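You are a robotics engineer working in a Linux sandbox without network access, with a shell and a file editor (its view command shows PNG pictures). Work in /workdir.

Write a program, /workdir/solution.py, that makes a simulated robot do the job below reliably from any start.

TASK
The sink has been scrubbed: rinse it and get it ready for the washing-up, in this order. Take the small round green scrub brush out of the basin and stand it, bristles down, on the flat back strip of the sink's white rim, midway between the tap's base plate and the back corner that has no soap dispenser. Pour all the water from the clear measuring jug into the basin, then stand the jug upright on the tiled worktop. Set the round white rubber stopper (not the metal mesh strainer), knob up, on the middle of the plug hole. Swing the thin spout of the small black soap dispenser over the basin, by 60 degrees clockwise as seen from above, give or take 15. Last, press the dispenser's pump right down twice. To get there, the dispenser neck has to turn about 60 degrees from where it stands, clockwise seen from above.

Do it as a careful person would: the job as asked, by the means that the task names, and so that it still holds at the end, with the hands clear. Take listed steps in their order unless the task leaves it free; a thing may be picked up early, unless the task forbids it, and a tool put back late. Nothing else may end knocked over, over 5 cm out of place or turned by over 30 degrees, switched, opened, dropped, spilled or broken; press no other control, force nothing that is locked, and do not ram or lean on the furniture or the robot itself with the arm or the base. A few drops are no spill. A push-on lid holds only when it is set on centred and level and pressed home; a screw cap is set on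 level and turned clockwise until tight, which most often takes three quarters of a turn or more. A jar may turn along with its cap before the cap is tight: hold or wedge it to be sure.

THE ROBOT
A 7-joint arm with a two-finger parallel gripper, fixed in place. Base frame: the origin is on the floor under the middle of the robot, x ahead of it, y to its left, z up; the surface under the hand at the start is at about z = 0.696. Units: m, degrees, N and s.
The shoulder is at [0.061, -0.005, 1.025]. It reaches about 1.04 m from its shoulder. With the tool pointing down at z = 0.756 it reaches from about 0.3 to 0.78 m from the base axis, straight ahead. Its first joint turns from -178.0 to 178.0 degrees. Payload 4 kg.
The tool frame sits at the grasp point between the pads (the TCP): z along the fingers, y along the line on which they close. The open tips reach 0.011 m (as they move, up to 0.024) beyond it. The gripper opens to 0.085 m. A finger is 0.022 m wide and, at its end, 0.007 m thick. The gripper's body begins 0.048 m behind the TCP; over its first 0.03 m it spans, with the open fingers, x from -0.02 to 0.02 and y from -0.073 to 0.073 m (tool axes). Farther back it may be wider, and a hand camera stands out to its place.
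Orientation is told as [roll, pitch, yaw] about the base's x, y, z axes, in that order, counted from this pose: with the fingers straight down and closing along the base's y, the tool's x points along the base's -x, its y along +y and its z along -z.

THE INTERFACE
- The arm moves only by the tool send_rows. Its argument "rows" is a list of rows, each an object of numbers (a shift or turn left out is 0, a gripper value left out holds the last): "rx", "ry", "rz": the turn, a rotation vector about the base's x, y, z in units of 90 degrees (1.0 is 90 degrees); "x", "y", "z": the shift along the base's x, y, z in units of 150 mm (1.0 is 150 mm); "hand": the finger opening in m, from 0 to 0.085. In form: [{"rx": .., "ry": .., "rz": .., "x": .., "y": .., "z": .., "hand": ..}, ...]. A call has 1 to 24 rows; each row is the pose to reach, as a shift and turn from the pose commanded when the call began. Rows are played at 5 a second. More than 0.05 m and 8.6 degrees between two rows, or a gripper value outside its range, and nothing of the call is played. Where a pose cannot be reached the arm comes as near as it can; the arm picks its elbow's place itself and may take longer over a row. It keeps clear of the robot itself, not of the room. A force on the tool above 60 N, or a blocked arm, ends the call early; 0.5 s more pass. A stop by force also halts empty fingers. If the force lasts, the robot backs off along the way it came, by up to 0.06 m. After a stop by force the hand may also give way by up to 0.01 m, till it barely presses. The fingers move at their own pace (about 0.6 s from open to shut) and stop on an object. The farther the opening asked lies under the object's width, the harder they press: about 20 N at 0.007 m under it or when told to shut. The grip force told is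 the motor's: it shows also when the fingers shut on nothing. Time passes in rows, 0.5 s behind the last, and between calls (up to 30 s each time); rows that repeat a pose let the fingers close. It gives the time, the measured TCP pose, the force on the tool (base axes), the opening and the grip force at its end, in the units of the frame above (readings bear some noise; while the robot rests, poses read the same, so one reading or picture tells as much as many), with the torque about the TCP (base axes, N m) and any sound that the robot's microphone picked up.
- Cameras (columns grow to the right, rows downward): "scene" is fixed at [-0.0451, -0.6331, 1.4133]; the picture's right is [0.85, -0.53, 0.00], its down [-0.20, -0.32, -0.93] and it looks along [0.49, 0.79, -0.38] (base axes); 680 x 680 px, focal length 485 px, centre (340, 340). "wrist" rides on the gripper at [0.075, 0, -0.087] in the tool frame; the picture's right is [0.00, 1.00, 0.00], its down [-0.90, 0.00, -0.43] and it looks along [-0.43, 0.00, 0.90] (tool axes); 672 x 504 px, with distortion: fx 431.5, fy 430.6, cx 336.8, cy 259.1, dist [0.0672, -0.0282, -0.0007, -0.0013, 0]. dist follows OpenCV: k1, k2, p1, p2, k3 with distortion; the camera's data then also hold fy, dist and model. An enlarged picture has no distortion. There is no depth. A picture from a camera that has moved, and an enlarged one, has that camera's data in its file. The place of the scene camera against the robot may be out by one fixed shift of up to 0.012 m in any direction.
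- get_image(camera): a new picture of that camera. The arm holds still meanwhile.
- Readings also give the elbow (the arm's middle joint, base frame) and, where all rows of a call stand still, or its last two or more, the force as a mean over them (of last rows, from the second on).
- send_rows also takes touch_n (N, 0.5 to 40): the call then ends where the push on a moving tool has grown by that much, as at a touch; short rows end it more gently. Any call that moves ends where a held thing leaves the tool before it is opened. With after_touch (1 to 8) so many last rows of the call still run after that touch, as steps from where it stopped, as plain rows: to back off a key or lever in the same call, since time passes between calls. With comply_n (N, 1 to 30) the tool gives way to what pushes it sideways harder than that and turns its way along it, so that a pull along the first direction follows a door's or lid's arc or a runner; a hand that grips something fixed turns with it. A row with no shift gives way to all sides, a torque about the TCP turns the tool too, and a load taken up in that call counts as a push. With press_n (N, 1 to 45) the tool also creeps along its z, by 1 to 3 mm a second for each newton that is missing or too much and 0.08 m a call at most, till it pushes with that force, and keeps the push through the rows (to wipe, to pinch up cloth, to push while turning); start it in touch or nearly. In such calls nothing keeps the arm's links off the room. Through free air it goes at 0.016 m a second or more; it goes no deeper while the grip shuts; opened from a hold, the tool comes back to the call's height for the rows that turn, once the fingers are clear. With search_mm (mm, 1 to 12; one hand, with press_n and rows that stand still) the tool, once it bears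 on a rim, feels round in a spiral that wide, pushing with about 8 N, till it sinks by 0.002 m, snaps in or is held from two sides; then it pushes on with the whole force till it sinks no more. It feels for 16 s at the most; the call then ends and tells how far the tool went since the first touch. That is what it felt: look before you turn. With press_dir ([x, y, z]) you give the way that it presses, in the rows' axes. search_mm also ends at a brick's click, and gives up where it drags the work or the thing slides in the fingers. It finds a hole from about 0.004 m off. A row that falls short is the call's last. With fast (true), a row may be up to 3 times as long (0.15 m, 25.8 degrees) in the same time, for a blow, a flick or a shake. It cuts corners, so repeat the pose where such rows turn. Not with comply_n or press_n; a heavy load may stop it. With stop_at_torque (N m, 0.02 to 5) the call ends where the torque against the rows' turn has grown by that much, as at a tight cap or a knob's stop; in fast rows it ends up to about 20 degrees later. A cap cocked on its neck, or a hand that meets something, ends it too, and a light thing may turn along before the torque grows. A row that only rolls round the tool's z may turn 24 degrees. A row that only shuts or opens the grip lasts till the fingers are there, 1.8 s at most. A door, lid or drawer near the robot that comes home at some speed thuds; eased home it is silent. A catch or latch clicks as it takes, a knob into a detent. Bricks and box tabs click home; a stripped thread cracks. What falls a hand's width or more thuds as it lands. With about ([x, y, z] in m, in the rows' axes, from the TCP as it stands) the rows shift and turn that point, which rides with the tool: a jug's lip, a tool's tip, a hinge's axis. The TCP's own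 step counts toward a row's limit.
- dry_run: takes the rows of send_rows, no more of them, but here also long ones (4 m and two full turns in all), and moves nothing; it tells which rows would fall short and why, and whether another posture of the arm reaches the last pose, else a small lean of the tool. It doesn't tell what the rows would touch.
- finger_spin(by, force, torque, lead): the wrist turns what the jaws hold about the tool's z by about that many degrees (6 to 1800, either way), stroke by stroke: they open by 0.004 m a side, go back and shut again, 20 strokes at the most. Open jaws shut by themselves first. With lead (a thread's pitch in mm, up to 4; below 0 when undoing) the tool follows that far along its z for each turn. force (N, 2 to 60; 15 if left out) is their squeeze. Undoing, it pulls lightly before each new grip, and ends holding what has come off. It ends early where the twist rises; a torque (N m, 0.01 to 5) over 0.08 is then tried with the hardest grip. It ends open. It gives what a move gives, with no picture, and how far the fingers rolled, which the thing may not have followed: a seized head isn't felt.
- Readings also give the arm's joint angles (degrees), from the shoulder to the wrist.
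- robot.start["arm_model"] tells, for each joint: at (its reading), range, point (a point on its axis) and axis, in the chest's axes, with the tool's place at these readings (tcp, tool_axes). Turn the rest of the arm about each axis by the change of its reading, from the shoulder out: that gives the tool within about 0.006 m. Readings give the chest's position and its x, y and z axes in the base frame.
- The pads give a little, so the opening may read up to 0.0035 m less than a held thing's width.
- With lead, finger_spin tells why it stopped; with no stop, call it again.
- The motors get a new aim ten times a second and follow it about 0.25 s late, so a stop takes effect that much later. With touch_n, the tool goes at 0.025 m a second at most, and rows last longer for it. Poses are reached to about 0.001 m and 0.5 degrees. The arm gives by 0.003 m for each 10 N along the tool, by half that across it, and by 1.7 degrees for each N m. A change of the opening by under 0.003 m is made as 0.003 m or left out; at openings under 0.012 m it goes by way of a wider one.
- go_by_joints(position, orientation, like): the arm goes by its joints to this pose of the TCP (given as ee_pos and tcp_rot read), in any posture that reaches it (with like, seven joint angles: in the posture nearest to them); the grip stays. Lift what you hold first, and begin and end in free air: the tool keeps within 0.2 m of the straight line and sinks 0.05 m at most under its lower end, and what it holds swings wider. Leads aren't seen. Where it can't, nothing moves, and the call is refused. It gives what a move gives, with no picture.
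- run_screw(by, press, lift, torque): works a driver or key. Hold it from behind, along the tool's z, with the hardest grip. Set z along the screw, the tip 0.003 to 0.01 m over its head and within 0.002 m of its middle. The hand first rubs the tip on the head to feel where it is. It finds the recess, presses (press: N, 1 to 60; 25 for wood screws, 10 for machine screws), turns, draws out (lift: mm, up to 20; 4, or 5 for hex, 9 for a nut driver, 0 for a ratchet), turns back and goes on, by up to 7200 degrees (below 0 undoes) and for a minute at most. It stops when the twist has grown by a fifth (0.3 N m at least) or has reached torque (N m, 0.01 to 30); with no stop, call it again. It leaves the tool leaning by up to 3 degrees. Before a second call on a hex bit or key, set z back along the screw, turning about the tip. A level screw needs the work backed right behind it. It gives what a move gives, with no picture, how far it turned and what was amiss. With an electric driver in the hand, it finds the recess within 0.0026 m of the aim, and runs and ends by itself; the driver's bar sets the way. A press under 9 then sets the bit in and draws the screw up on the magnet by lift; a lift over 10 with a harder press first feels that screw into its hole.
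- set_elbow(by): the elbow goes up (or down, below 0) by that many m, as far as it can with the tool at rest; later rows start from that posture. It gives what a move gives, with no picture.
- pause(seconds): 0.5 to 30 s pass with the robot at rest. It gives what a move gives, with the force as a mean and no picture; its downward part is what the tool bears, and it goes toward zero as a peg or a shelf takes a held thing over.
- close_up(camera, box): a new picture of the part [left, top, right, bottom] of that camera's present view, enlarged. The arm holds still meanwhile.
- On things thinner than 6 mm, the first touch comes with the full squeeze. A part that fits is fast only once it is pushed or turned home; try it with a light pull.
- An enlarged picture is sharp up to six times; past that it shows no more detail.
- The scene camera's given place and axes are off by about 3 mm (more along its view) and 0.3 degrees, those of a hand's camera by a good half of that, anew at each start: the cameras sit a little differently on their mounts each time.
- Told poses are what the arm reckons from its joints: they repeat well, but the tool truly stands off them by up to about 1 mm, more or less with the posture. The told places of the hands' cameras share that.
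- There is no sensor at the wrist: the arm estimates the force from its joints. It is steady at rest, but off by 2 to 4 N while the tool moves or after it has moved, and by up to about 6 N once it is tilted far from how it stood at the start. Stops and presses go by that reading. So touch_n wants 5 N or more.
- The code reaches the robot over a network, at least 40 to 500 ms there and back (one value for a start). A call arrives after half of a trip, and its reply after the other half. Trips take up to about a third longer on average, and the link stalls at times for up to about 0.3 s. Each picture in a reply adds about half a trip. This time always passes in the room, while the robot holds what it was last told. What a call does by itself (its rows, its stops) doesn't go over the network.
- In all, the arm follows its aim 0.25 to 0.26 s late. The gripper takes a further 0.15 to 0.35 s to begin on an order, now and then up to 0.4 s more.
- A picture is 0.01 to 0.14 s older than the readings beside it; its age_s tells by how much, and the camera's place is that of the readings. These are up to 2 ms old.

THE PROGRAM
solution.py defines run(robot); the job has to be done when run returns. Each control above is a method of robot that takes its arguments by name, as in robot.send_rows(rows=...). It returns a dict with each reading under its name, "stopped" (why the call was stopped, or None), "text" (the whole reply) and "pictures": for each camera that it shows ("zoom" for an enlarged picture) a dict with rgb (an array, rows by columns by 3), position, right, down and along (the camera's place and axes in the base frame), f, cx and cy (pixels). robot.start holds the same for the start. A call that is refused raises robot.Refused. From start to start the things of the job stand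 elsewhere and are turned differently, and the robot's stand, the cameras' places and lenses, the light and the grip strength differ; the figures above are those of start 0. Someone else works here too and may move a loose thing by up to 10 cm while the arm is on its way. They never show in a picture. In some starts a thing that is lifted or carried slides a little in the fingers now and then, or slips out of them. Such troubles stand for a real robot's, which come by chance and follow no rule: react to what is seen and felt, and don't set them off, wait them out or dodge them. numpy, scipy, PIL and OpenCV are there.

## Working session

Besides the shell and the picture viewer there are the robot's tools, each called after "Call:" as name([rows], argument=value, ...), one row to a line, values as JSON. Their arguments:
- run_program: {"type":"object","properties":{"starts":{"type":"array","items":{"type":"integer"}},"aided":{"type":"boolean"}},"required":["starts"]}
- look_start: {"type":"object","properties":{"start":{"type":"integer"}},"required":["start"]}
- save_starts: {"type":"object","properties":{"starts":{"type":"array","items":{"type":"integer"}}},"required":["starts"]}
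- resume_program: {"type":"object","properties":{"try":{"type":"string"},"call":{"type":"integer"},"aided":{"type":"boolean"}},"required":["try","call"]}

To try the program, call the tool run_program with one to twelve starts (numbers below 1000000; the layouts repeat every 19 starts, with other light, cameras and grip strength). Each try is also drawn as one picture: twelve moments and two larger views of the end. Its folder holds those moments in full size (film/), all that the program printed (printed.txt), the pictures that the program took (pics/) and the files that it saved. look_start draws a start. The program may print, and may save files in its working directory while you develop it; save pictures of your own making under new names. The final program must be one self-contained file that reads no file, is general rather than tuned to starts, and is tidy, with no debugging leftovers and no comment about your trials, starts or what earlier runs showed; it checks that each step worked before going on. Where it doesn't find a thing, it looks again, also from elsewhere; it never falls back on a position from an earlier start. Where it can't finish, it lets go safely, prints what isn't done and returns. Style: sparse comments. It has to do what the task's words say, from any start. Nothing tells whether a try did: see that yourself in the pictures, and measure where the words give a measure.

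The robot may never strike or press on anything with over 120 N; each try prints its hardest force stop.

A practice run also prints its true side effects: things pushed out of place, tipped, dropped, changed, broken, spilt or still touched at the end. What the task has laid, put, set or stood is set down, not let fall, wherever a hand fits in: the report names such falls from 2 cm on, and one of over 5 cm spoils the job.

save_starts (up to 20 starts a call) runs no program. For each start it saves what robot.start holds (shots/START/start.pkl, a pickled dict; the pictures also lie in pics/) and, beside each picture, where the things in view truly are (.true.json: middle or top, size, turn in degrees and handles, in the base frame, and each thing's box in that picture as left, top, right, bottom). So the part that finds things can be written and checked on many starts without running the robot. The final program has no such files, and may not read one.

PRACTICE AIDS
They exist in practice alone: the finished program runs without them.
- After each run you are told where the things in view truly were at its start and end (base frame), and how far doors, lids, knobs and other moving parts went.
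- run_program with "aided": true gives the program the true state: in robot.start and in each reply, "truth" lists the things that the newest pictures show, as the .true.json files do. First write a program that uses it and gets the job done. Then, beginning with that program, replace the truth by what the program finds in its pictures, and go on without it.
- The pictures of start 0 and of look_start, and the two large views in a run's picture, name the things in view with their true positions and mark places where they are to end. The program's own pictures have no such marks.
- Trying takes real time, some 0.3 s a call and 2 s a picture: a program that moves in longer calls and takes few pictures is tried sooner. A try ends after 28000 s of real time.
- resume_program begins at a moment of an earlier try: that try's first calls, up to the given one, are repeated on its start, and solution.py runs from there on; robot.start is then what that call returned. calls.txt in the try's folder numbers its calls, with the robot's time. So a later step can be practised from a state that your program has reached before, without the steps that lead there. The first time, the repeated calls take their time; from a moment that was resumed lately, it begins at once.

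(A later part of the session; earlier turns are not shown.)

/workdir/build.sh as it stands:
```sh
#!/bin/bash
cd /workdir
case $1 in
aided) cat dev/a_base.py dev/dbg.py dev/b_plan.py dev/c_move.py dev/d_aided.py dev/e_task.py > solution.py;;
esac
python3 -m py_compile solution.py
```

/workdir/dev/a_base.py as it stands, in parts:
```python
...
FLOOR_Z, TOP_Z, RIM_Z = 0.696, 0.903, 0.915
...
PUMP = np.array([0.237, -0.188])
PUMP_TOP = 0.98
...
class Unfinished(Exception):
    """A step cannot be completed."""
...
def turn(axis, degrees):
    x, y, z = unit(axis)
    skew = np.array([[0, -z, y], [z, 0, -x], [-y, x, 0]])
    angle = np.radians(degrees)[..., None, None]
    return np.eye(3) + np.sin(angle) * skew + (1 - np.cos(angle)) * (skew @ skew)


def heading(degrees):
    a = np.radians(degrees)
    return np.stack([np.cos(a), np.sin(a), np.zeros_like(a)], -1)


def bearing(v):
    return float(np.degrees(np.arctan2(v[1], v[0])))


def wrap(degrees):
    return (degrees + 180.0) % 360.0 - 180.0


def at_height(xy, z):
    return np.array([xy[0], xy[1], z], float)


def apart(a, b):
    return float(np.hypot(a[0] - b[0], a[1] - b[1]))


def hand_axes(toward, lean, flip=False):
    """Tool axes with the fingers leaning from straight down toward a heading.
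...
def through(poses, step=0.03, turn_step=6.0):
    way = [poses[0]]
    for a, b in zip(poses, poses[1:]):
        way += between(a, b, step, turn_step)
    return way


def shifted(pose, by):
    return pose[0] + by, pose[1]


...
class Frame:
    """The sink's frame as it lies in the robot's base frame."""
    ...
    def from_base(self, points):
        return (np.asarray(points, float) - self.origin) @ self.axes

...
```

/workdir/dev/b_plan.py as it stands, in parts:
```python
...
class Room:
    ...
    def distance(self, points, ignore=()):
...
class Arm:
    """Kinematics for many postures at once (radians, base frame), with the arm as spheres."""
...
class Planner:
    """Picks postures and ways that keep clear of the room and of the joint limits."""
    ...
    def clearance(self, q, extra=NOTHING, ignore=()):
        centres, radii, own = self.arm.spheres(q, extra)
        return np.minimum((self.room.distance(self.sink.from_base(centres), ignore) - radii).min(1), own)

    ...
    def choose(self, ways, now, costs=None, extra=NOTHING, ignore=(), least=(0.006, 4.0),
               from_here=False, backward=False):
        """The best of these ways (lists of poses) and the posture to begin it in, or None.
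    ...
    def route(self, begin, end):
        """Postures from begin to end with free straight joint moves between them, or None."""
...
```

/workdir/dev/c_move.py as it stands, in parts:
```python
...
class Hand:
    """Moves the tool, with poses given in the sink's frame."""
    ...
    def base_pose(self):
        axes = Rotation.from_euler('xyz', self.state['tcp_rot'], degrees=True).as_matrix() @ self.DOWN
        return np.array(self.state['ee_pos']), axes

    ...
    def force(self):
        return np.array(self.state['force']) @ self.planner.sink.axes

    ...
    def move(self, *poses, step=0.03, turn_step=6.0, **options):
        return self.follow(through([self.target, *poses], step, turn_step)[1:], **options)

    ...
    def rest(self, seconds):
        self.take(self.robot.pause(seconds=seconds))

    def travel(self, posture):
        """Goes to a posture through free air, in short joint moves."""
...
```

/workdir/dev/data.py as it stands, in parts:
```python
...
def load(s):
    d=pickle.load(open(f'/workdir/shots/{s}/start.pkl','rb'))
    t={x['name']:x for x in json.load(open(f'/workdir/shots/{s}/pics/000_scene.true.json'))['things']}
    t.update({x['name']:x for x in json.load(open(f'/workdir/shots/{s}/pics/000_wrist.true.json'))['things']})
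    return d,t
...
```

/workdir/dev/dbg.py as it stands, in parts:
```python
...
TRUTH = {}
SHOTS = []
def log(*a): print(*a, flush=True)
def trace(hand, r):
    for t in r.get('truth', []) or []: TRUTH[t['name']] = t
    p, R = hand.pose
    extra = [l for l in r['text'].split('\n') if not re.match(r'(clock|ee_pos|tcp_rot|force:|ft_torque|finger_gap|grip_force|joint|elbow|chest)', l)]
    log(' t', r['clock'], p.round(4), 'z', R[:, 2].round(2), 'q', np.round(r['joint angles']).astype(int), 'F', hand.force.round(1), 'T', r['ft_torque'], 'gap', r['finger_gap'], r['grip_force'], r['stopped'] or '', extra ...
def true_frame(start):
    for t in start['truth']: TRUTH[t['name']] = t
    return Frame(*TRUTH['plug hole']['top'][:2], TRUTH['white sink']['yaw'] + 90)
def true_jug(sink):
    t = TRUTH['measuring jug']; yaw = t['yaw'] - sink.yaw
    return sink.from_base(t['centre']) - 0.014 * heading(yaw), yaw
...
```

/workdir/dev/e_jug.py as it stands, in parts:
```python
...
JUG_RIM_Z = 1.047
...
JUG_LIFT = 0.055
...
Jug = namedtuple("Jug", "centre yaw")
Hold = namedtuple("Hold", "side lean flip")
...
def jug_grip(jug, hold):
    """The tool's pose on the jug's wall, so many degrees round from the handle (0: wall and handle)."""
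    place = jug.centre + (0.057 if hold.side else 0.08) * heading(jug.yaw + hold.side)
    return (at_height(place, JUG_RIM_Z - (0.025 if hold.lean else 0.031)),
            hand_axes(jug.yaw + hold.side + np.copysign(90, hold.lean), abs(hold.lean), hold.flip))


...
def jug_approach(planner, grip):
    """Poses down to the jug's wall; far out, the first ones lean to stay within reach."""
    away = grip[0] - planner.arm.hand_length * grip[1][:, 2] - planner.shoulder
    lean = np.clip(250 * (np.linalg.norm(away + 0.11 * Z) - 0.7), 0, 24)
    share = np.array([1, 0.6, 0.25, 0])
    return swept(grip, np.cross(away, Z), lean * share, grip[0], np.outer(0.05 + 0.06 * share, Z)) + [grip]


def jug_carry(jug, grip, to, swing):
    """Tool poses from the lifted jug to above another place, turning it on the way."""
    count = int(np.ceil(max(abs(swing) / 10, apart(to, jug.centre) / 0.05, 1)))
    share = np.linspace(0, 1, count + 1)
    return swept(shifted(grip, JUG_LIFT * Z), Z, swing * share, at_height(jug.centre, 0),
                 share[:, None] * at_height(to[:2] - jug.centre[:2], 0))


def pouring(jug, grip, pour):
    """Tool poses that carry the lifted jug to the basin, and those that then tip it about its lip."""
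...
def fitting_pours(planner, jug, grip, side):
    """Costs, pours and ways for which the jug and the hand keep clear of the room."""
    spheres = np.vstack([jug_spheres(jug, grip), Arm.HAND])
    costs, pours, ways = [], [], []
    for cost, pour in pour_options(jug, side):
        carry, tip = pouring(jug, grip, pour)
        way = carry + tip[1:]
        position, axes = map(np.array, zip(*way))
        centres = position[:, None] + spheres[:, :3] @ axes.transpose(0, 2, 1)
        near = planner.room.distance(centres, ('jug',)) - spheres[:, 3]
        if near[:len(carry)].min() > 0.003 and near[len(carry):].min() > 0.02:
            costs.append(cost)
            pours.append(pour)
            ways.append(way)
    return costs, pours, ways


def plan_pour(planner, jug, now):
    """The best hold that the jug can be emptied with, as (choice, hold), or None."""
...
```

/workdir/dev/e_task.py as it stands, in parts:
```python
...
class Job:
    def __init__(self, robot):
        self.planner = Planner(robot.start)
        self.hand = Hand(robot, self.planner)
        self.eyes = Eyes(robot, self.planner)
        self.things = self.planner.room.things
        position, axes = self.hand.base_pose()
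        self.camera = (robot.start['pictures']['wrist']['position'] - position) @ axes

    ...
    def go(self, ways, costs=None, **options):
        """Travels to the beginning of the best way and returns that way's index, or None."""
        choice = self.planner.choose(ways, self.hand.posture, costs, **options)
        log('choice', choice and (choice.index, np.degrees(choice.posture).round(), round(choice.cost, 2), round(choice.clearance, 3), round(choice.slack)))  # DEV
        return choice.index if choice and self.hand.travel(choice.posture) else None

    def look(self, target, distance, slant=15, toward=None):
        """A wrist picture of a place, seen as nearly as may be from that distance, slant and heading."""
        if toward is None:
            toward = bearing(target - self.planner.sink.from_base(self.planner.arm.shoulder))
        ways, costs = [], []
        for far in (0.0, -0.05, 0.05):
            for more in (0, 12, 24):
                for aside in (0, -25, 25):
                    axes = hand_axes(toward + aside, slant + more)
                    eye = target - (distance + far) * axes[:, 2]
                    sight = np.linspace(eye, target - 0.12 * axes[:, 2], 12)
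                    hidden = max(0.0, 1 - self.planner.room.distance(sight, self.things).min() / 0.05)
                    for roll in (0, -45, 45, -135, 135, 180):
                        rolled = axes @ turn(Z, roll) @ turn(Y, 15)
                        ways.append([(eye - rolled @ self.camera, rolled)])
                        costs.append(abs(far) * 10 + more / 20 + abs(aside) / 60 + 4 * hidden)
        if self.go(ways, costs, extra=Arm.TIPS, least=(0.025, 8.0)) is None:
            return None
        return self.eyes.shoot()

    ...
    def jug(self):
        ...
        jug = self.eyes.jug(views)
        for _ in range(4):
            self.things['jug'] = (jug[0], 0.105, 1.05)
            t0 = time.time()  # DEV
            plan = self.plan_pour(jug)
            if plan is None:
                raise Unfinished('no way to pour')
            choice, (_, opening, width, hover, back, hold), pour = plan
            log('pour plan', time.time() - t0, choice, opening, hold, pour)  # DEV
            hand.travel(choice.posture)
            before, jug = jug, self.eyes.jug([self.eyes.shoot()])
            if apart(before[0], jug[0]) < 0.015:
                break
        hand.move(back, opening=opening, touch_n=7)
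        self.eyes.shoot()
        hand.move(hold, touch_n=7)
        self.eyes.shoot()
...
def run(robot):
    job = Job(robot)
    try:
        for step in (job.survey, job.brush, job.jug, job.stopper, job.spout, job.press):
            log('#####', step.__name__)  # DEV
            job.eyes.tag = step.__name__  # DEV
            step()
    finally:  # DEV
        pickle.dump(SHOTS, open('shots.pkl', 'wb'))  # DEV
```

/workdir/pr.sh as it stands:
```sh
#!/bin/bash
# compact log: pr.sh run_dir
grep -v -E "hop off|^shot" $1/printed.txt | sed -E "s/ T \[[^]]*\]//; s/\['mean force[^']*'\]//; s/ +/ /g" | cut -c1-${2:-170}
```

```bash
cd /workdir && cat >> dev/e_jug.py <<'E'


def plan_shift(planner, jug, now):
    """A hold and a way that bring the jug nearer, handle toward the robot: (choice, hold, swing) or None."""
    options, costs, ways = [], [], []
    for side in (0, 45, 70, 95, 120, 145, -45, -70, -95, -120, -145):
        for lean in (0, 20, -20, 36, -36) if side else (0,):
            for flip in (False, True):
                hold = Hold(side, lean, flip)
                grip = jug_grip(jug, hold)
                approach = jug_approach(planner, grip)
                for cost, yaw in ((0.2, 150), (0.0, 180), (0.0, 210), (0.4, 240), (0.5, 280), (0.6, 320)):
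                    swing = wrap(yaw - jug.yaw)
                    carry = jug_carry(jug, grip, HANDY_PLACE, swing)
                    options.append((hold, swing))
                    costs.append(cost + abs(swing) / 300 + abs(lean) / 80)
                    ways.append(approach + carry + [shifted(carry[-1], -JUG_LIFT * Z)])
    choice = planner.choose(ways, now, costs, ignore=('jug',), least=(0.012, 7.0))
    return choice and (choice, *options[choice.index])
E
sed -i 's/^POUR_TILTS = .*/&\nHANDY_PLACE = np.array([-0.27, 0.54, TOP_Z])/' dev/e_jug.py
cat > dev/f_task.py <<'E'


# ---------------------------------------------------------------- the job

Round = namedtuple("Round", "name grip_height opening squeeze width leans tolerance spots")

BASIN_SPOTS = ((0.07, -0.1, FLOOR_Z), (0.0, 0.14, FLOOR_Z), (-0.06, -0.1, FLOOR_Z))
WORKTOP_SPOTS = ((0.05, 0.43, TOP_Z), (-0.15, 0.42, TOP_Z), (0.18, 0.3, TOP_Z))
BRUSH = Round('brush', 0.027, 0.085, 0.04, (0.05, 0.07), (25, 15, 35, 45), 0.015, BASIN_SPOTS + WORKTOP_SPOTS[::-1])
STOPPER = Round('stopper', 0.03, 0.06, 0.01, (0.017, 0.03), (5, 14, 24, 36), 0.006, WORKTOP_SPOTS + BASIN_SPOTS)
FINGER_END = 0.024


def passage(a, b, x):
    """Places to pass between a and b where one of them lies down in the basin."""
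    if (a[2] < RIM_Z) == (b[2] < RIM_Z):
        return []
    shaft = x, np.clip((a if a[2] > b[2] else b)[1], -0.15, 0.19)
    return [at_height(shaft, a[2]), at_height(shaft, b[2])]


def transfer_way(thing, place, goal, option):
    """Tool poses: stand-off, grip, the carry, set-down, stand-off."""
    lean, first, last, flip, x = option
    grip, down = place + thing.grip_height * Z, goal + thing.grip_height * Z
    up = grip + (0.05 if abs(place[2] - TOP_Z) < 0.005 else 0.035) * Z
    carry = np.array([up, *passage(up, down + 0.035 * Z, x), down + 0.035 * Z])
    run = np.r_[0, np.cumsum(np.linalg.norm(np.diff(carry[:, :2], axis=0), axis=1) + 1e-6)]
    axes = [hand_axes(first + (last - first) * share, lean, flip) for share in run / run[-1]]
    return [(grip - 0.085 * axes[0][:, 2], axes[0]), (grip, axes[0]), *zip(carry, axes),
            (down, axes[-1]), (down - 0.085 * axes[-1][:, 2], axes[-1])]


class Job:
    def __init__(self, robot):
        self.planner = Planner(robot.start)
        self.hand = Hand(robot, self.planner)
        self.eyes = Eyes(robot, self.planner)
        self.things = self.planner.room.things
        position, axes = self.hand.base_pose()
        self.camera = (robot.start['pictures']['wrist']['position'] - position) @ axes

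    # -- shared moves

    def go(self, ways, costs=None, **options):
        """Travels to the beginning of the best way and returns that way's index, or None."""
        choice = self.planner.choose(ways, self.hand.posture, costs, **options)
        log('choice', choice and (int(choice.index), np.degrees(choice.posture).round(), float(round(choice.cost, 2)), float(round(choice.clearance, 3)), round(choice.slack)))  # DEV
        return choice.index if choice and self.hand.travel(choice.posture) else None

    def look(self, target, distance, slant=15, toward=None):
        """A wrist picture of a place, seen as nearly as may be from that distance, slant and heading."""
        target = np.asarray(target, float)
        if toward is None:
            toward = bearing(target - self.planner.shoulder)
        ways, costs = [], []
        for far in (0.0, -0.05, 0.05, -0.1):
            for more in (0, 12, 24):
                for aside in (0, -25, 25):
                    axes = hand_axes(toward + aside, slant + more)
                    eye = target - (distance + far) * axes[:, 2]
                    sight = np.linspace(eye, target - 0.12 * axes[:, 2], 12)
                    hidden = max(0.0, 1 - self.planner.room.distance(sight, self.things).min() / 0.05)
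                    for roll in (0, -45, 45, -135, 135, 180):
                        rolled = axes @ turn(Z, roll) @ turn(Y, 18)
                        ways.append([(eye - rolled @ self.camera, rolled)])
                        costs.append(abs(far) * 10 + more / 20 + abs(aside) / 60 + 4 * hidden)
        self.go(ways, costs, extra=Arm.TIPS, least=(0.025, 8.0))
        return self.eyes.shoot()

    def carry(self, *poses, **options):
        width = self.hand.gap
        stopped = self.hand.move(*poses, **options)
        if self.hand.gap < 0.5 * width or 'left' in (stopped or ''):
            raise Slipped
        return stopped

    def set_down(self, pose):
        """Lowers what is held until it bears; a touch above the expected height has to show twice."""
        for _ in range(8):
            before = self.hand.pose[0][2]
            if not self.carry(shifted(pose, -0.015 * Z), step=0.0025, touch_n=6):
                break
            height = self.hand.pose[0][2]
            log('touch', height - pose[0][2])  # DEV
            if height < pose[0][2] + 0.004 or before - height < 0.0025:
                break

    # -- the sink

    def survey(self):
        self.eyes.find_sink()
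        self.things.update(jug=((-0.27, 0.6), 0.22, JUG_RIM_Z), pump=(PUMP - (0.03, 0.0), 0.07, PUMP_TOP + 0.01))
        views = [self.look((0.08, -0.13, 0.88), 0.45, 20, -15), self.look((0.08, 0.2, 0.88), 0.45, 20, 20)]
        self.eyes.refine_sink(views)
        self.hole = self.eyes.plug_hole(self.look((0.0, 0.0, FLOOR_Z), 0.33, 12))

    # -- brush and stopper

    def search(self, thing):
        for spot in thing.spots:
            place = self.eyes.find(thing.name, self.look(spot, 0.36, 14))
            if place is not None:
                return place
        raise Unfinished(f'the {thing.name} was not found')

    def bring(self, thing, goal):
        place = None
        for _ in range(10):
            if place is None:
                place = self.search(thing)
            if np.linalg.norm(place - goal) < thing.tolerance:
                return
            place = self.transfer(thing, place, goal)
        raise Unfinished(f'the {thing.name} did not stay at its place')

    def transfer(self, thing, place, goal):
        """One attempt to move a thing to its goal; returns where it is seen afterwards, or None."""
        hand = self.hand
        ahead = [bearing(p - self.planner.shoulder) for p in (place, goal)]
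        options = [(lean, ahead[0] + first, ahead[1] + last, flip, x) for lean in thing.leans
                   for first in (0, -25, 25, -55, 55) for last in (0, -22, 22) for flip in (False, True)
                   for x in (0.08, -0.03)]
        costs = [abs(lean - thing.leans[0]) / 35 + 0.3 * flip for lean, _, _, flip, _ in options]
        index = self.go([through(transfer_way(thing, place, goal, option), 0.04, 8) for option in options], costs)
        if index is None:
            raise Unfinished(f'the {thing.name} cannot be reached')
        hand.grip(thing.opening)
        for back in (0.085, 0.04):
            grip = transfer_way(thing, place, goal, options[index])[1]
            hand.move(shifted(grip, -back * grip[1][:, 2]), touch_n=8)
            before, place = place, self.eyes.find(thing.name, self.eyes.shoot())
            if place is None or apart(before, place) > 0.015:
                hand.move(shifted(grip, -0.085 * grip[1][:, 2]), opening=0.085)
                return place
        standoff, grip, *carry, down, away = transfer_way(thing, place, goal, options[index])
        hand.move(shifted(grip, -0.04 * grip[1][:, 2]), grip, touch_n=8)
        hand.grip(thing.squeeze)
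        try:
            if not thing.width[0] < hand.gap < thing.width[1]:
                raise Slipped
            self.carry(carry[0], step=0.012)
            self.eyes.shoot()  # DEV
            self.carry(*carry[1:], step=0.02)
            self.eyes.shoot()  # DEV
            self.set_down(down)
        except Slipped:
            log('SLIPPED')  # DEV
            away = shifted(hand.target, -0.06 * hand.target[1][:, 2])
        hand.grip(thing.opening)
        hand.move(away)
        hand.grip(0.085)
        return self.eyes.find(thing.name, self.eyes.shoot())

    def stand_brush(self):
        goal = self.eyes.ledge()
        self.bring(BRUSH, goal)
        self.things['brush'] = (goal, 0.033, RIM_Z + 0.055)

    def set_stopper(self):
        self.bring(STOPPER, self.hole)

    # -- jug

    def find_jug(self):
        views = [self.look((-0.27, 0.6, 1.0), 0.42, 12)]
        jug = self.eyes.jug(views)
        ahead = bearing(jug.centre - self.planner.shoulder)
        views.append(self.look(at_height(jug.centre, 1.02), 0.3, 22, ahead - 45))
        views.append(self.look(at_height(jug.centre, 1.02), 0.3, 22, ahead + 40))
        return self.eyes.jug(views)

    def take_jug(self, jug, choice, hold):
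        """Grips the jug's wall; returns the jug as last seen, or None if it was not where expected."""
        hand = self.hand
        if not hand.travel(choice.posture):
            raise Unfinished('the jug cannot be reached')
        opening = 0.05 if hold.side else 0.085
        for stage in (1, 4):
            approach = jug_approach(self.planner, jug_grip(jug, hold))
            hand.move(*approach[:stage][-3:], touch_n=8)
            before, jug = jug, self.eyes.jug([self.eyes.shoot()])
            if jug is None or apart(before.centre, jug.centre) > 0.015 or abs(wrap(before.yaw - jug.yaw)) > 15:
                hand.move(approach[0])
                return None
        hand.grip(opening)
        approach = jug_approach(self.planner, jug_grip(jug, hold))
        hand.move(*approach[-2:], touch_n=8)
        hand.grip(0.0)
        return jug

    def leave_jug(self, down, hold):
        hand = self.hand
        self.set_down(down)
        hand.grip(0.05 if hold.side else 0.085)
        hand.move(*jug_approach(self.planner, down)[-2::-1])
        hand.grip(0.085)

    def rinse(self):
        hand, planner = self.hand, self.planner
        for _ in range(8):
            jug = self.find_jug()
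            self.things['jug'] = (jug.centre, 0.105, JUG_RIM_Z)
            plan = plan_pour(planner, jug, hand.posture)
            log('pour plan', jug, plan)  # DEV
            try:
                if plan is None:
                    choice, hold, swing = plan_shift(planner, jug, hand.posture)
                    log('shift', choice, hold, swing)  # DEV
                    jug = self.take_jug(jug, choice, hold)
                    if jug:
                        way = jug_carry(jug, jug_grip(jug, hold), HANDY_PLACE, swing)
                        self.carry(*[shifted(pose, -0.04 * Z) for pose in way], step=0.015, turn_step=4)
                        self.leave_jug(shifted(way[-1], -JUG_LIFT * Z), hold)
                    continue
                jug = self.take_jug(jug, *plan)
                if jug:
                    self.pour(jug, plan[1])
                    self.find_jug()
                    return
            except Slipped:
                log('SLIPPED')  # DEV
                self.eyes.shoot()  # DEV
                self.eyes.shoot('scene')  # DEV
                hand.grip(0.05)
                hand.move(shifted(hand.target, 0.06 * Z))
                hand.grip(0.085)

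    def pour(self, jug, hold):
        hand, planner = self.hand, self.planner
        grip = jug_grip(jug, hold)
        self.carry(shifted(grip, JUG_LIFT * Z), step=0.008)
        self.eyes.shoot()
        costs, pours, ways = fitting_pours(planner, jug, grip, hold.side)
        choice = planner.choose(ways, hand.posture, costs, ignore=('jug',), from_here=True)
        log('pour', choice, choice and pours[choice.index])  # DEV
        carry, tip = pouring(jug, grip, pours[choice.index])
        self.carry(*carry[1:], step=0.02, turn_step=5)
        self.eyes.shoot()
        self.carry(*tip[1:4], turn_step=3.4)
        self.carry(*tip[4:7], turn_step=1.5)
        self.eyes.shoot()
        self.carry(*tip[7:9], turn_step=1.5)
        self.carry(*tip[9:], turn_step=2.1)
        hand.rest(3)
        self.eyes.shoot()
        self.eyes.shoot('scene')
        self.carry(*tip[-2::-1], turn_step=5.1)
        self.eyes.shoot()
        home = np.clip(jug.centre, (-0.31, 0.52, TOP_Z), (-0.22, 0.7, TOP_Z))
        back = [shifted(pose, (home - at_height(jug.centre, TOP_Z)) * share)
                for pose, share in zip(carry[::-1], np.linspace(0, 1, len(carry)))]
        self.carry(*back[1:], step=0.025, turn_step=5)
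        self.eyes.shoot()
        self.leave_jug(shifted(back[-1], -JUG_LIFT * Z), hold)
        self.things['jug'] = (home, 0.105, JUG_RIM_Z)

    # -- soap dispenser

    def find_pump(self):
        target = at_height(PUMP - (0.025, 0.0), 0.965)
        return self.eyes.pump([self.look(target, 0.24, 8, -15), self.look(target, 0.25, 32, -5)])

    def swing_spout(self):
        self.pump, angle = self.find_pump()
        goal = angle - 60
        for _ in range(4):
            self.push_spout(angle, goal)
            self.pump, angle = self.find_pump()
            log('spout off', angle - goal)  # DEV
            if abs(angle - goal) < 7:
                return
        raise Unfinished('the spout does not stand at its angle')

    def push_spout(self, angle, goal):
        hand, side = self.hand, np.sign(angle - goal)
        ways, costs = [], []
        for lean in (15, 25, 35, 45):
            for toward in (-30, -15, 0, 15):
                for flip in (False, True):
                    axes = hand_axes(toward, lean, flip)
                    askew = np.radians(toward - goal)
                    beside = 0.003 + 0.012 * abs(np.cos(askew)) + 0.011 * abs(np.sin(askew)) / np.cos(np.radians(lean))

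                    def spot(a, off):
                        place = at_height(self.pump, 0.985) + 0.055 * heading(a) + side * off * heading(a + 90)
                        return place - 0.006 * axes[:, 2], axes

                    arc = [spot(angle, 0.033), *(spot(a, beside) for a in np.linspace(angle, goal, 9)), spot(goal, beside + 0.01)]
                    ways.append([shifted(arc[0], 0.05 * Z), *arc, shifted(arc[-1], 0.05 * Z)])
                    costs.append(lean / 40 + abs(toward + 20) / 60)
        index = self.go([through(way) for way in ways], costs, ignore=('pump',))
        if index is None:
            raise Unfinished('the spout cannot be reached')
        way = ways[index]
        log('spout way', way[0][1][:, 2])  # DEV
        hand.grip(0.0)
        hand.move(way[1], touch_n=8)
        hand.move(*way[2:-2], step=0.004, touch_n=12)
        hand.move(*way[-2:])
        hand.grip(0.085)

    def press_pump(self):
        hand = self.hand
        ways, costs = [], []
        for lean in (0, 10, 20, 30, 40):
            for toward in (-40, -25, -10, 5):
                for flip in (False, True):
                    axes = hand_axes(toward, lean, flip)
                    edge = FINGER_END * axes[:, 2] - min(lean / 15, 1) * 0.009 * hand_axes(toward, lean)[:, 0]
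                    touch = (at_height(self.pump, PUMP_TOP) - edge, axes)
                    ways.append([shifted(touch, 0.05 * Z), touch, shifted(touch, -0.025 * Z)])
                    costs.append(lean / 30)
        way = ways[self.go([through(way) for way in ways], costs, ignore=('pump',))]
        log('press way', way[1])  # DEV
        hand.grip(0.0)
        hand.move(shifted(way[1], 0.008 * Z))
        for k in range(-1, 16):
            if hand.move(shifted(way[1], -0.0025 * k * Z), step=0.003) or hand.force[2] > 30:
                break
        self.eyes.shoot()
        hand.move(shifted(way[1], 0.012 * Z), step=0.005)
        hand.rest(1)
        hand.move(shifted(way[1], -0.035 * Z), step=0.003, touch_n=25)
        hand.rest(0.5)
        self.eyes.shoot()
        hand.move(shifted(way[1], 0.012 * Z), step=0.005)
        hand.move(way[0])
        hand.grip(0.085)
        self.find_pump()
        self.look(np.array([0.0, 0.0, 0.8]), 0.55, 25)


def run(robot):
    job = Job(robot)
    try:
        for step in (job.survey, job.stand_brush, job.rinse, job.set_stopper, job.swing_spout, job.press_pump):
            log('#####', step.__name__)  # DEV
            job.eyes.tag = step.__name__  # DEV
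            try:
                step()
            except Unfinished as reason:
                print('Not done:', reason)
    finally:  # DEV
        pickle.dump(SHOTS, open('shots.pkl', 'wb'))  # DEV
E
git init -q . 2>/dev/null; rm -rf .git; mv dev/e_task.py dev/old_task.py
cat > dev/d_aided.py <<'E'


NAMES = dict(brush='palm scrub brush', stopper='rubber sink stopper', jug='measuring jug')
class Eyes:
    def __init__(self, robot, planner):
        self.robot, self.planner, self.tag = robot, planner, ''
        self.true = true_frame(robot.start)
    def shoot(self, camera='wrist'):
        r = self.robot.get_image(camera=camera)
        for t in r.get('truth', []) or []: TRUTH[t['name']] = t
        p = dict(r['pictures'][camera]); seen = [t['name'] for t in r.get('truth', [])]
        log('shot', len(SHOTS), camera, *[f"{k} {self.true.from_base(TRUTH[n]['centre']).round(3)} yaw {wrap(TRUTH[n]['yaw'] - self.true.yaw)} tilt {TRUTH[n]['tilt']};" for k, n in NAMES.items() if n in seen],
            *[f"{n} {TRUTH[n]['now']};" for n in ('dispenser neck', 'soap pump') if n in seen])
        q = dict(p); q['rgb'] = cv2.imencode('.png', p['rgb'])[1]
        SHOTS.append(dict(pic=q, tag=self.tag, cam=camera, truth=dict(TRUTH), seen=seen, state={k: v for k, v in STATE.items() if k not in ('pictures', 'text', 'truth', 'arm_model')}, sink=(*self.true.origin[:2], self.true.yaw)))
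        p['seen'] = seen
        return p
    def find_sink(self): self.planner.sink = self.true
    def refine_sink(self, views): pass
    def plug_hole(self, view): return np.array([0, 0, FLOOR_Z])
    def ledge(self): return np.array([0.249, 0.244, RIM_Z])
    def find(self, name, view):
        if NAMES[name] not in view['seen']: return None
        t = TRUTH[NAMES[name]]
        if t['tilt'] > 25: raise Unfinished(name + ' tipped')
        return at_height(self.true.from_base(t['centre']), t['foot_top_z'][0])
    def jug(self, views):
        if TRUTH['measuring jug']['tilt'] > 25 or TRUTH['measuring jug']['centre'][2] < .95: raise Unfinished('jug tipped')
        c, yaw = true_jug(self.true)
        return Jug(at_height(c, TOP_Z), yaw)
    def pump(self, views): return self.true.from_base(TRUTH['soap pump']['handles'][0]), 150 + TRUTH.get('dispenser neck', {'now': 60})['now']
E
python3 - <<'E'
s=open('/workdir/dev/dbg.py').read()
s=s.replace("SHOTS = []","SHOTS = []\nSTATE = {}").replace("    p, R = hand.pose\n","    p, R = hand.pose; STATE.update(r)\n")
s=s.replace("|elbow|chest)', l)]","|elbow|chest|mean force|stopped)', l)]").replace("r['stopped'] or ''","(r['stopped'] or '')[:90]")
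open('/workdir/dev/dbg.py','w').write(s)
E
sed -i 's#dev/e_task.py#dev/e_jug.py dev/f_task.py#' build.sh; ./build.sh aided
```

```text
(no output)
```

Call:
run_program(starts=[0,11], aided=true)

```text
start 0: the program ran to its end; ended at 382 s after 185 calls; force stops 0; side effects: none; picture: runs/007_start0/film.png
truly, at the start (base frame, m): palm scrub brush middle [0.649, -0.069, 0.723], turned 2.0 degrees; sink ledge top [0.782, 0.275, 0.915], turned -90.0 degrees; measuring jug middle [0.247, 0.666, 0.975], turned 21.0 degrees; white sink middle [0.606, 0.049, 0.673], turned -90.0 degrees; rubber sink stopper middle [0.59, 0.46, 0.917], turned -90.0 degrees; plug hole top [0.533, 0.031, 0.696], turned -90.0 degrees; dispenser neck middle [0.77, -0.157, 0.942], turned to 60.0 degrees (shut 0.0, open 60.0); soap pump middle [0.766, -0.159, 0.961], slid to -0.0 (shut 0.0, open 0.013); tap spout middle [0.66, 0.05, 1.256], turned to 0.0 degrees (shut 0.0, open 55.0); tap lever middle [0.775, -0.024, 1.05], turned to 0.0 degrees (shut 0.0, open 28.0)
truly, at the end (base frame, m): palm scrub brush middle [0.783, 0.276, 0.942], turned 52.0 degrees; sink ledge top [0.782, 0.275, 0.915], turned -90.0 degrees; measuring jug middle [0.269, 0.548, 0.975], turned -37.0 degrees; white sink middle [0.606, 0.049, 0.673], turned -90.0 degrees; rubber sink stopper middle [0.532, 0.031, 0.71], turned -132.0 degrees; plug hole top [0.533, 0.031, 0.696], turned -90.0 degrees; dispenser neck middle [0.77, -0.157, 0.942], turned to 2.2 degrees (shut 0.0, open 60.0); soap pump middle [0.766, -0.155, 0.961], slid to -0.0 (shut 0.0, open 0.013); tap spout middle [0.66, 0.05, 1.256], turned to 0.0 degrees (shut 0.0, open 55.0); tap lever middle [0.775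, -0.024, 1.05], turned to 0.0 degrees (shut 0.0, open 28.0); temperature knob middle [0.769, -0.014, 1.018], turned to -0.0 degrees (shut 0.0, open 80.0)
truly, parts that move: dispenser neck turns from 0 (shut) to 60 (open) degrees: 60 at the start, 1.2 to 60 on the way, 2.2 at the end; soap pump slides from 0 (shut) to 13 (open) mm: -0 at the start, -0 to 13 on the way, -0 at the end; tap spout turns from 0 (shut) to 55 (open) degrees: 0 at the start, 0 to 0 on the way, 0 at the end; tap lever turns from 0 (shut) to 28 (open) degrees: 0 at the start, 0 to 0 on the way, 0 at the end; temperature knob turns from 0 (shut) to 80 (open) degrees: -0 at the start, -0 to -0 on the way, -0 at the end; window handle turns from 0 (shut) to 90 (open) degrees: 0 at the start, 0 to 0 on the way, 0 at the end; cream cleanser flip lid turns from 0 (shut) to 150 (open) degrees: -0 at the start, -0 to -0 on the way, -0 at the end; top drawer slides from 0 (shut) to 640 (open) mm: 0 at the start, 0 to 0 on the way, 0 at the end
he commanded po 
 t 359.3 [ 0.2375 -0.1879  0.9975] z [ 0.34  0.04 -0.94] q [-25  52 -30  43  19  70  11] F [ 2.3 -1.7  8.7] T [0.44, 0.22, 0.07] gap 0.0 10.0  
shot 40 wrist brush [0.25  0.245 0.942] yaw 52.0 tilt 0; stopper [-0.001  0.     0.71 ] yaw -132.0 tilt 0; jug [-0.264  0.517  0.975] yaw -37.0 tilt 0; soap pump 0.0071;
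 t 361.4 [ 0.2377 -0.1886  1.0105] z [ 0.33  0.04 -0.94] q [-25  52 -30  40  19  74  12] F [ 0.9 -2.2  0.3] T [0.38, -0.08, -0.09] gap 0.0 15.9  
 t 362.8 [ 0.2371 -0.1878  1.0481] z [ 0.33  0.04 -0.94] q [-23  52 -29  32  18  81  13] F [ 2.6 -1.5  1.5] T [0.21, 0.37, 0.01] gap 0.0 16.0  
 t 364.6 [ 0.2367 -0.1886  1.0487] z [ 0.33  0.04 -0.94] q [-23  52 -29  32  18  81  13] F [ 2.8 -2.4  1.1] T [0.38, 0.4, 0.08] gap 0.0852 0.1  
choice (1, array([-40.,  39., -40.,  54.,  13.,  72.,  41.]), 0.22, 0.045, 20)
 t 367.2 [ 0.1561 -0.206   1.0944] z [ 0.4   0.12 -0.91] q [-40  39 -40  55  13  71  40] F [ 1.3 -3.2  0.2] T [0.55, -0.01, 0.06] gap 0.0852 0.2  
   hop off [-0.  0. -1.  0.  0. -0. -0.]
shot 41 wrist brush [0.25  0.245 0.942] yaw 52.0 tilt 0; stopper [-0.001  0.     0.71 ] yaw -132.0 tilt 0; jug [-0.264  0.517  0.975] yaw -37.0 tilt 0; soap pump -0.0;
choice (3, array([-37.,  44., -36.,  42.,   9.,  83., 147.]), 0.31, 0.045, 20)
 t 371.7 [ 0.1589 -0.2113  1.0994] z [ 0.37  0.15 -0.92] q [-39  41 -39  48  12  77  93] F [ 0.3 -1.8  2. ] T [0.32, 0.13, -0.05] gap 0.0852 0.1  
   hop off [-0.  0. -1.  0.  1.  0. -1.]
 t 375.4 [ 0.1599 -0.2139  1.1036] z [ 0.34  0.19 -0.92] q [-37  44 -37  42  10  83 146] F [ 1.8 -1.8  0.8] T [0.27, 0.11, 0.16] gap 0.0852 0.0  
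   hop off [-0.  0. -1.  0.  1.  0. -0.]
shot 42 wrist brush [0.25  0.245 0.942] yaw 52.0 tilt 0; stopper [-0.001  0.     0.71 ] yaw -132.0 tilt 0; jug [-0.264  0.517  0.975] yaw -37.0 tilt 0; dispenser neck 2.2; soap pump -0.0;
choice (3, array([ -98.,   22., -114.,   81.,   10.,   93.,  128.]), 0.48, 0.045, 20)
 t 378.9 [ 0.0027 -0.1472  1.2049] z [ 0.32  0.37 -0.87] q [-67  32 -75  61   9  88 137] F [-0.6 -3.8  1. ] T [0.38, 0.0, -0.08] gap 0.0852 0.0  
   hop off [ 0. -0.  1. -0. -1.  0.  0.]
 t 381.7 [-0.1571 -0.0413  1.2161] z [ 0.19  0.23 -0.95] q [ -95   24 -115   81   12   94  125] F [ 0.2 -1.   1.9] T [0.22, -0.05, -0.04] gap 0.0852 0.0  
   hop off [ 3.  2. -1.  0.  3.  0. -3.]
shot 43 wrist brush [0.25  0.245 0.942] yaw 52.0 tilt 0; stopper [-0.001  0.     0.71 ] yaw -132.0 tilt 0; jug [-0.264  0.517  0.975] yaw -37.0 tilt 0; dispenser neck 2.2; soap pump -0.0;

start 11: the program ran to its end; ended at 296 s after 153 calls; force stops 0; side effects: none; picture: runs/007_start11/film.png
truly, at the start (base frame, m): palm scrub brush middle [0.31, -0.604, 0.723], turned -1.0 degrees; sink ledge top [0.677, -0.429, 0.915], turned -135.0 degrees; measuring jug middle [0.526, 0.146, 0.975], turned -8.0 degrees; white sink middle [0.392, -0.464, 0.673], turned -135.0 degrees; tiled worktop top [1.124, 0.389, 0.903], turned -135.0 degrees; rubber sink stopper middle [0.672, -0.163, 0.917], turned -135.0 degrees; plug hole top [0.328, -0.426, 0.696], turned -135.0 degrees; soap pump middle [0.359, -0.725, 0.961], slid to -0.0 (shut 0.0, open 0.013); tap spout middle [0.432, -0.502, 1.256], turned to 0.0 degrees (shut 0.0, open 55.0)
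truly, at the end (base frame, m): palm scrub brush middle [0.676, -0.43, 0.942], turned 29.0 degrees; measuring jug middle [0.532, 0.152, 0.975], turned -8.0 degrees; white sink middle [0.392, -0.464, 0.673], turned -135.0 degrees; tiled worktop top [1.124, 0.389, 0.903], turned -135.0 degrees; rubber sink stopper middle [0.328, -0.426, 0.71], turned 150.0 degrees; plug hole top [0.328, -0.426, 0.696], turned -135.0 degrees; dispenser neck middle [0.363, -0.726, 0.942], turned to 2.3 degrees (shut 0.0, open 60.0); soap pump middle [0.361, -0.722, 0.961], slid to -0.0 (shut 0.0, open 0.013); tap lever middle [0.461, -0.635, 1.05], turned to 0.0 degrees (shut 0.0, open 28.0); temperature knob middle [0.464, -0.624, 1.018], turned to -0.0 degrees (shut 0.0, open 80.0); tap spout middle [0.432, -0.502, 1.256], turned to 0.0 degrees (shut 0.0, open 55.0)
truly, parts that move: soap pump slides from 0 (shut) to 13 (open) mm: -0 at the start, -0 to 13 on the way, -0 at the end; tap spout turns from 0 (shut) to 55 (open) degrees: 0 at the start, 0 to 0 on the way, 0 at the end; tap lever turns from 0 (shut) to 28 (open) degrees: 0 at the start, 0 to 0 on the way, 0 at the end; temperature knob turns from 0 (shut) to 80 (open) degrees: -0 at the start, -0 to -0 on the way, -0 at the end; cream cleanser flip lid turns from 0 (shut) to 150 (open) degrees: -0 at the start, -0 to -0 on the way, -0 at the end; top drawer slides from 0 (shut) to 640 (open) mm: 0 at the start, 0 to 0 on the way, 0 at the end; dispenser neck turns from 0 (shut) to 60 (open) degrees: 60 at the start, 2.2 to 60 on the way, 2.3 at the end
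F [0.8 2.1 0.5] T [-0.13, 0.18, -0.2] gap 0.0 26.8  
 t 273.5 [ 0.233  -0.1865  1.0032] z [ 0.48 -0.08 -0.87] q [-71  50  -1  44  -8  58  18] F [0.9 2.1 0.4] T [-0.13, 0.17, -0.2] gap 0.0 26.8  
 t 276.9 [ 0.2327 -0.1867  0.9977] z [ 0.49 -0.08 -0.87] q [-71  50  -1  46  -8  56  18] F [-3.   2.1  7.4] T [0.28, 0.19, -0.2] gap 0.0 27.0 stopped in row 14: the force on the tool changed by as much as was asked; the commanded po 
 t 278.1 [ 0.2329 -0.1866  0.9972] z [ 0.49 -0.09 -0.87] q [-71  50  -1  46  -8  56  18] F [-0.8  1.7  7.5] T [0.2, -0.02, -0.17] gap 0.0 26.8  
shot 35 wrist brush [0.249 0.243 0.942] yaw 74.0 tilt 0; stopper [0.   0.   0.71] yaw -165.0 tilt 0; jug [-0.264  0.553  0.975] yaw 37.0 tilt 0; soap pump 0.0071;
 t 280.0 [ 0.2331 -0.1868  1.0097] z [ 0.48 -0.08 -0.87] q [-71  50  -1  43  -8  59  18] F [ 0.8  0.5 -2.1] T [0.04, 0.16, -0.3] gap 0.0 29.5  
 t 281.2 [ 0.2324 -0.187   1.0476] z [ 0.48 -0.08 -0.87] q [-71  50   0  36  -8  66  17] F [ 0.8  1.3 -1.3] T [0.06, 0.14, -0.24] gap 0.0 29.3  
 t 283.0 [ 0.233  -0.1863  1.048 ] z [ 0.48 -0.09 -0.87] q [-70  50   0  36  -8  66  17] F [ 0.7  1.4 -1.2] T [-0.03, 0.04, -0.35] gap 0.0852 0.0  
choice (0, array([-71.,  37.,  -0.,  51.,  -5.,  66.,  12.]), 0.08, 0.045, 20)
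 t 284.9 [ 0.1512 -0.1708  1.0921] z [ 0.43 -0.12 -0.9 ] q [-70  37   2  52  -6  66  13] F [ 2.3  0.1 -2. ] T [0.32, 0.06, -0.19] gap 0.0852 0.1  
   hop off [ 1. -0.  2.  0. -1. -0.  1.]
shot 36 wrist brush [0.249 0.243 0.942] yaw 74.0 tilt 0; stopper [0.   0.   0.71] yaw -165.0 tilt 0; jug [-0.264  0.553  0.975] yaw 37.0 tilt 0; soap pump -0.0;
choice (2, array([-69.,  21.,  -0.,  95.,  -2.,  18., -28.]), 0.32, 0.045, 20)
 t 287.5 [ 0.143  -0.1664  1.079 ] z [ 0.55 -0.21 -0.81] q [-69  29   2  73  -6  42  -7] F [1.7 0.8 0. ] T [0.3, 0.19, -0.3] gap 0.0852 0.0  
   hop off [ 1. -0.  1.  0. -1. -0.  1.]
 t 289.7 [ 0.1126 -0.1468  1.071 ] z [ 0.67 -0.28 -0.69] q [-68  21   1  95  -5  18 -26] F [ 1.8  2.4 -0.6] T [0.19, 0.32, -0.53] gap 0.0852 0.1  
   hop off [ 1. -0.  1.  0. -2.  0.  2.]
shot 37 wrist brush [0.249 0.243 0.942] yaw 74.0 tilt 0; stopper [0.   0.   0.71] yaw -165.0 tilt 0; jug [-0.264  0.553  0.975] yaw 37.0 tilt 0; dispenser neck 2.3; soap pump -0.0;
choice (2, array([-105.,  -40.,  -29.,  110.,  -18.,   66.,  -28.]), 0.43, 0.045, 20)
shot 38 wrist brush [0.249 0.243 0.942] yaw 74.0 tilt 0; stopper [0.   0.   0.71] yaw -165.0 tilt 0; jug [-0.264  0.553  0.975] yaw 37.0 tilt 0; dispenser neck 2.3; soap pump -0.0;
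```

```bash
cd /workdir && sed -i "s/^def log(\*a): print(\*a, flush=True)/LOG = open('log.txt', 'w')\ndef log(*a): print(*a, file=LOG, flush=True)/" dev/dbg.py && sed -i 's#\$1/printed.txt#$1/log.txt#' pr.sh
for r in 007_start0 007_start11; do echo == $r; awk '/##### rinse/,/##### set_st/' runs/$r/printed.txt | grep -E "^(shot|pour|shift|touch|SLIP)" | sed -E 's/(brush|stopper) [^;]*;//g; s/soap pump.*//; s/posture=array\([^)]*\)//; s/np.(float|int)64//g; s/ +/ /g' | cut -c1-200; done; awk '/##### press/,0' runs/007_start11/printed.txt | grep -E "^( t|press|shot)" | sed -E "s/ z \[[^]]*\] q \[[^]]*\]//; s/ T \[[^]]*\]//; s/brush.*tilt 0;//; s/ +/ /g" | head -26 | cut -c1-120
```

```text
== 007_start0
shot 9 wrist jug [-0.286 0.635 0.975] yaw 21.0 tilt 0; 
shot 10 wrist jug [-0.286 0.635 0.975] yaw 21.0 tilt 0; 
shot 11 wrist jug [-0.286 0.635 0.975] yaw 21.0 tilt 0; 
pour plan Jug(centre=array([-0.2991, 0.63 , 0.903 ]), yaw=21.0) None
shift Choice(index=(329), , cost=(1.3644549837633408), clearance=(0.045), slack=(20.0)) Hold(side=-45, lean=20, flip=False) -61.0
shot 12 wrist jug [-0.286 0.635 0.975] yaw 21.0 tilt 0; 
shot 13 wrist jug [-0.286 0.635 0.975] yaw 21.0 tilt 0; 
touch 0.008899999999999908
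touch 0.008799999999999919
shot 14 wrist jug [-0.258 0.524 0.975] yaw -47.0 tilt 0; 
shot 15 wrist jug [-0.258 0.524 0.975] yaw -47.0 tilt 0; 
shot 16 wrist jug [-0.258 0.524 0.975] yaw -47.0 tilt 0; 
pour plan Jug(centre=array([-0.2675, 0.5342, 0.903 ]), yaw=-47.0) (Choice(index=(2), , cost=(1.6822241941290548), clearance=(0.035752063810825345), slack=(12.782514505694465)), Hold(side=-50, lean=0, 
shot 17 wrist jug [-0.258 0.524 0.975] yaw -47.0 tilt 0; 
shot 18 wrist jug [-0.258 0.524 0.975] yaw -47.0 tilt 0; 
shot 19 wrist jug [-0.258 0.519 1.026] yaw -47.0 tilt 5; 
pour Choice(index=(3), , cost=(1.8284110042698885), clearance=(0.02665470188856125), slack=(13.0495231166773)) Pour(lip=array([-0.05 , 0.1873]), swing=(107.0), low=1.05)
shot 20 wrist jug [-0.002 0.266 1.021] yaw 66.0 tilt 5; 
shot 21 wrist jug [0.009 0.286 1.099] yaw 74.0 tilt 63; 
shot 22 wrist jug [-0.027 0.221 1.159] yaw -140.0 tilt 109; 
shot 23 scene jug [-0.027 0.221 1.159] yaw -140.0 tilt 109; 
shot 24 wrist jug [-0.003 0.263 1.027] yaw 66.0 tilt 5; 
shot 25 wrist jug [-0.259 0.521 1.026] yaw -40.0 tilt 5; 
touch 0.006999999999999895
touch 0.006699999999999928
shot 26 wrist jug [-0.264 0.517 0.975] yaw -37.0 tilt 0; 
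shot 27 wrist jug [-0.264 0.517 0.975] yaw -37.0 tilt 0; 
shot 28 wrist jug [-0.264 0.517 0.975] yaw -37.0 tilt 0; 
== 007_start11
shot 9 wrist jug [-0.264 0.544 0.975] yaw 37.0 tilt 0; 
shot 10 wrist jug [-0.264 0.544 0.975] yaw 37.0 tilt 0; 
shot 11 wrist jug [-0.264 0.544 0.975] yaw 37.0 tilt 0; 
pour plan Jug(centre=array([-0.2756, 0.536 , 0.903 ]), yaw=37.0) (Choice(index=(8), , cost=(1.2004263412403624), clearance=(0.04218644827604294), slack=(17.164066302952435)), Hold(side=50, lean=0, fli
shot 12 wrist jug [-0.264 0.544 0.975] yaw 37.0 tilt 0; 
shot 13 wrist jug [-0.264 0.544 0.975] yaw 37.0 tilt 0; 
shot 14 wrist jug [-0.264 0.551 1.027] yaw 38.0 tilt 5; 
pour Choice(index=(8), , cost=(0.27229874875979104), clearance=(0.04183943748474121), slack=(20.0)) Pour(lip=array([-0.05 , 0.1073]), swing=(23.0), low=1.0)
shot 15 wrist jug [-0.008 0.187 1.027] yaw 60.0 tilt 4; 
shot 16 wrist jug [0.001 0.204 1.061] yaw 60.0 tilt 62; 
shot 17 wrist jug [-0.034 0.144 1.11 ] yaw -121.0 tilt 112; 
shot 18 scene jug [-0.034 0.144 1.11 ] yaw -121.0 tilt 112; 
shot 19 wrist jug [-0.008 0.187 1.028] yaw 60.0 tilt 4; 
shot 20 wrist jug [-0.264 0.549 1.027] yaw 38.0 tilt 4; 
touch 0.00649999999999995
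touch 0.005800000000000027
shot 21 wrist jug [-0.264 0.553 0.975] yaw 37.0 tilt 0; 
shot 22 wrist jug [-0.264 0.553 0.975] yaw 37.0 tilt 0; 
shot 23 wrist jug [-0.264 0.553 0.975] yaw 37.0 tilt 0; 
 t 251.9 [ 0.1909 -0.1751 1.0686] F [ 0.5 1.2 -2.9] gap 0.0852 0.0 
 t 254.1 [ 0.2327 -0.1867 1.0548] F [-0.3 2.7 -0.7] gap 0.0852 0.2 
press way (array([ 0.2327, -0.1867, 1.0053]), array([[ 0.8529, -0.1736, 0.4924],
 t 256.0 [ 0.2327 -0.1866 1.0552] F [-0.3 2.7 -0.6] gap 0.0 29.1 
 t 257.0 [ 0.2329 -0.1867 1.0138] F [1.6 0.6 0.3] gap 0.0 29.9 
 t 258.1 [ 0.2326 -0.1866 1.0075] F [1.1 0.8 1.5] gap 0.0 29.5 
 t 259.0 [ 0.2327 -0.1867 1.0057] F [1.6 1.1 1.2] gap 0.0 29.6 
 t 259.9 [ 0.2326 -0.1866 1.0046] F [1.3 1.1 3. ] gap 0.0 26.9 
 t 260.8 [ 0.2326 -0.1866 1.0025] F [1.4 1.6 5.1] gap 0.0 26.9 
 t 261.7 [ 0.2325 -0.1867 1.0012] F [1. 1.6 6.2] gap 0.0 26.6 
 t 262.7 [ 0.2326 -0.1865 0.9999] F [0.4 2. 7.5] gap 0.0 26.9 
 t 263.5 [ 0.2324 -0.1866 0.9988] F [-0.1 1.8 8.5] gap 0.0 26.5 
 t 264.4 [ 0.2326 -0.1865 0.9973] F [0.1 1.6 9.7] gap 0.0 27.0 
 t 265.3 [ 0.2325 -0.1867 0.9962] F [-0.2 1.9 10.3] gap 0.0 27.0 
 t 266.2 [ 0.2324 -0.1864 0.9944] F [-0.7 2. 11.6] gap 0.0 27.3 
 t 267.0 [ 0.2324 -0.1866 0.9932] F [-1.1 1.6 12.5] gap 0.0 26.8 
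 t 267.9 [ 0.2325 -0.1865 0.992 ] F [-1.5 2.3 13.1] gap 0.0 26.6 
 t 268.8 [ 0.2325 -0.1864 0.9911] F [-2.1 2.8 14.4] gap 0.0 26.8 
 t 269.6 [ 0.2326 -0.1863 0.9911] F [-2.6 3.2 16.6] gap 0.0 26.7 
shot 34 wrist soap pump 0.013;
 t 271.8 [ 0.233 -0.1865 1.003 ] F [0.8 2.1 0.5] gap 0.0 26.8 
 t 273.5 [ 0.233 -0.1865 1.0032] F [0.9 2.1 0.4] gap 0.0 26.8 
 t 276.9 [ 0.2327 -0.1867 0.9977] F [-3. 2.1 7.4] gap 0.0 27.0 stopped in row 14: the force on the tool changed by as mu
 t 278.1 [ 0.2329 -0.1866 0.9972] F [-0.8 1.7 7.5] gap 0.0 26.8 
shot 35 wrist soap pump 0.0071;
 t 280.0 [ 0.2331 -0.1868 1.0097] F [ 0.8 0.5 -2.1] gap 0.0 29.5 
```

```bash
cd /workdir/dev && cat > t6.py <<'E'
import sys,time
for f in ('a_base','b_plan','e_jug'): exec(open(f+'.py').read())
from data import load
st,t=load(11); pl=Planner(st); pl.sink=Frame(*t['plug hole']['top'][:2],t['white sink']['yaw']+90)
pl.room.things.update(pump=(PUMP - (0.03, 0.0), 0.07, .99),brush=((.249,.244),.035,.97),jug=((-.275,.54),.105,1.047))
a=np.radians([-68,21,1,95,-5,18,-26]); b=np.radians([-105,-40,-29,110,-18,66,-28])
print(pl.clearance(np.linspace(a,b,15),Arm.TIPS).round(3), pl.pose(a)[0],pl.pose(b)[0])
for i in range(3):
    t0=time.time(); r=pl.route(a,b); print(time.time()-t0,r and np.degrees(r).round())
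E
python3 t6.py; grep -c refused ../runs/007*/printed.txt
```

```text
[ 0.054  0.053  0.051  0.046  0.037  0.005 -0.02  -0.048 -0.042 -0.034
 -0.024 -0.011  0.007  0.028  0.053] [ 0.11313133 -0.14530859  1.06494177] [-0.20634013  0.08325872  1.18774421]
4.23449444770813 None
4.287664175033569 None
4.24253511428833 None
../runs/007_start0/printed.txt:0
../runs/007_start11/printed.txt:0
```

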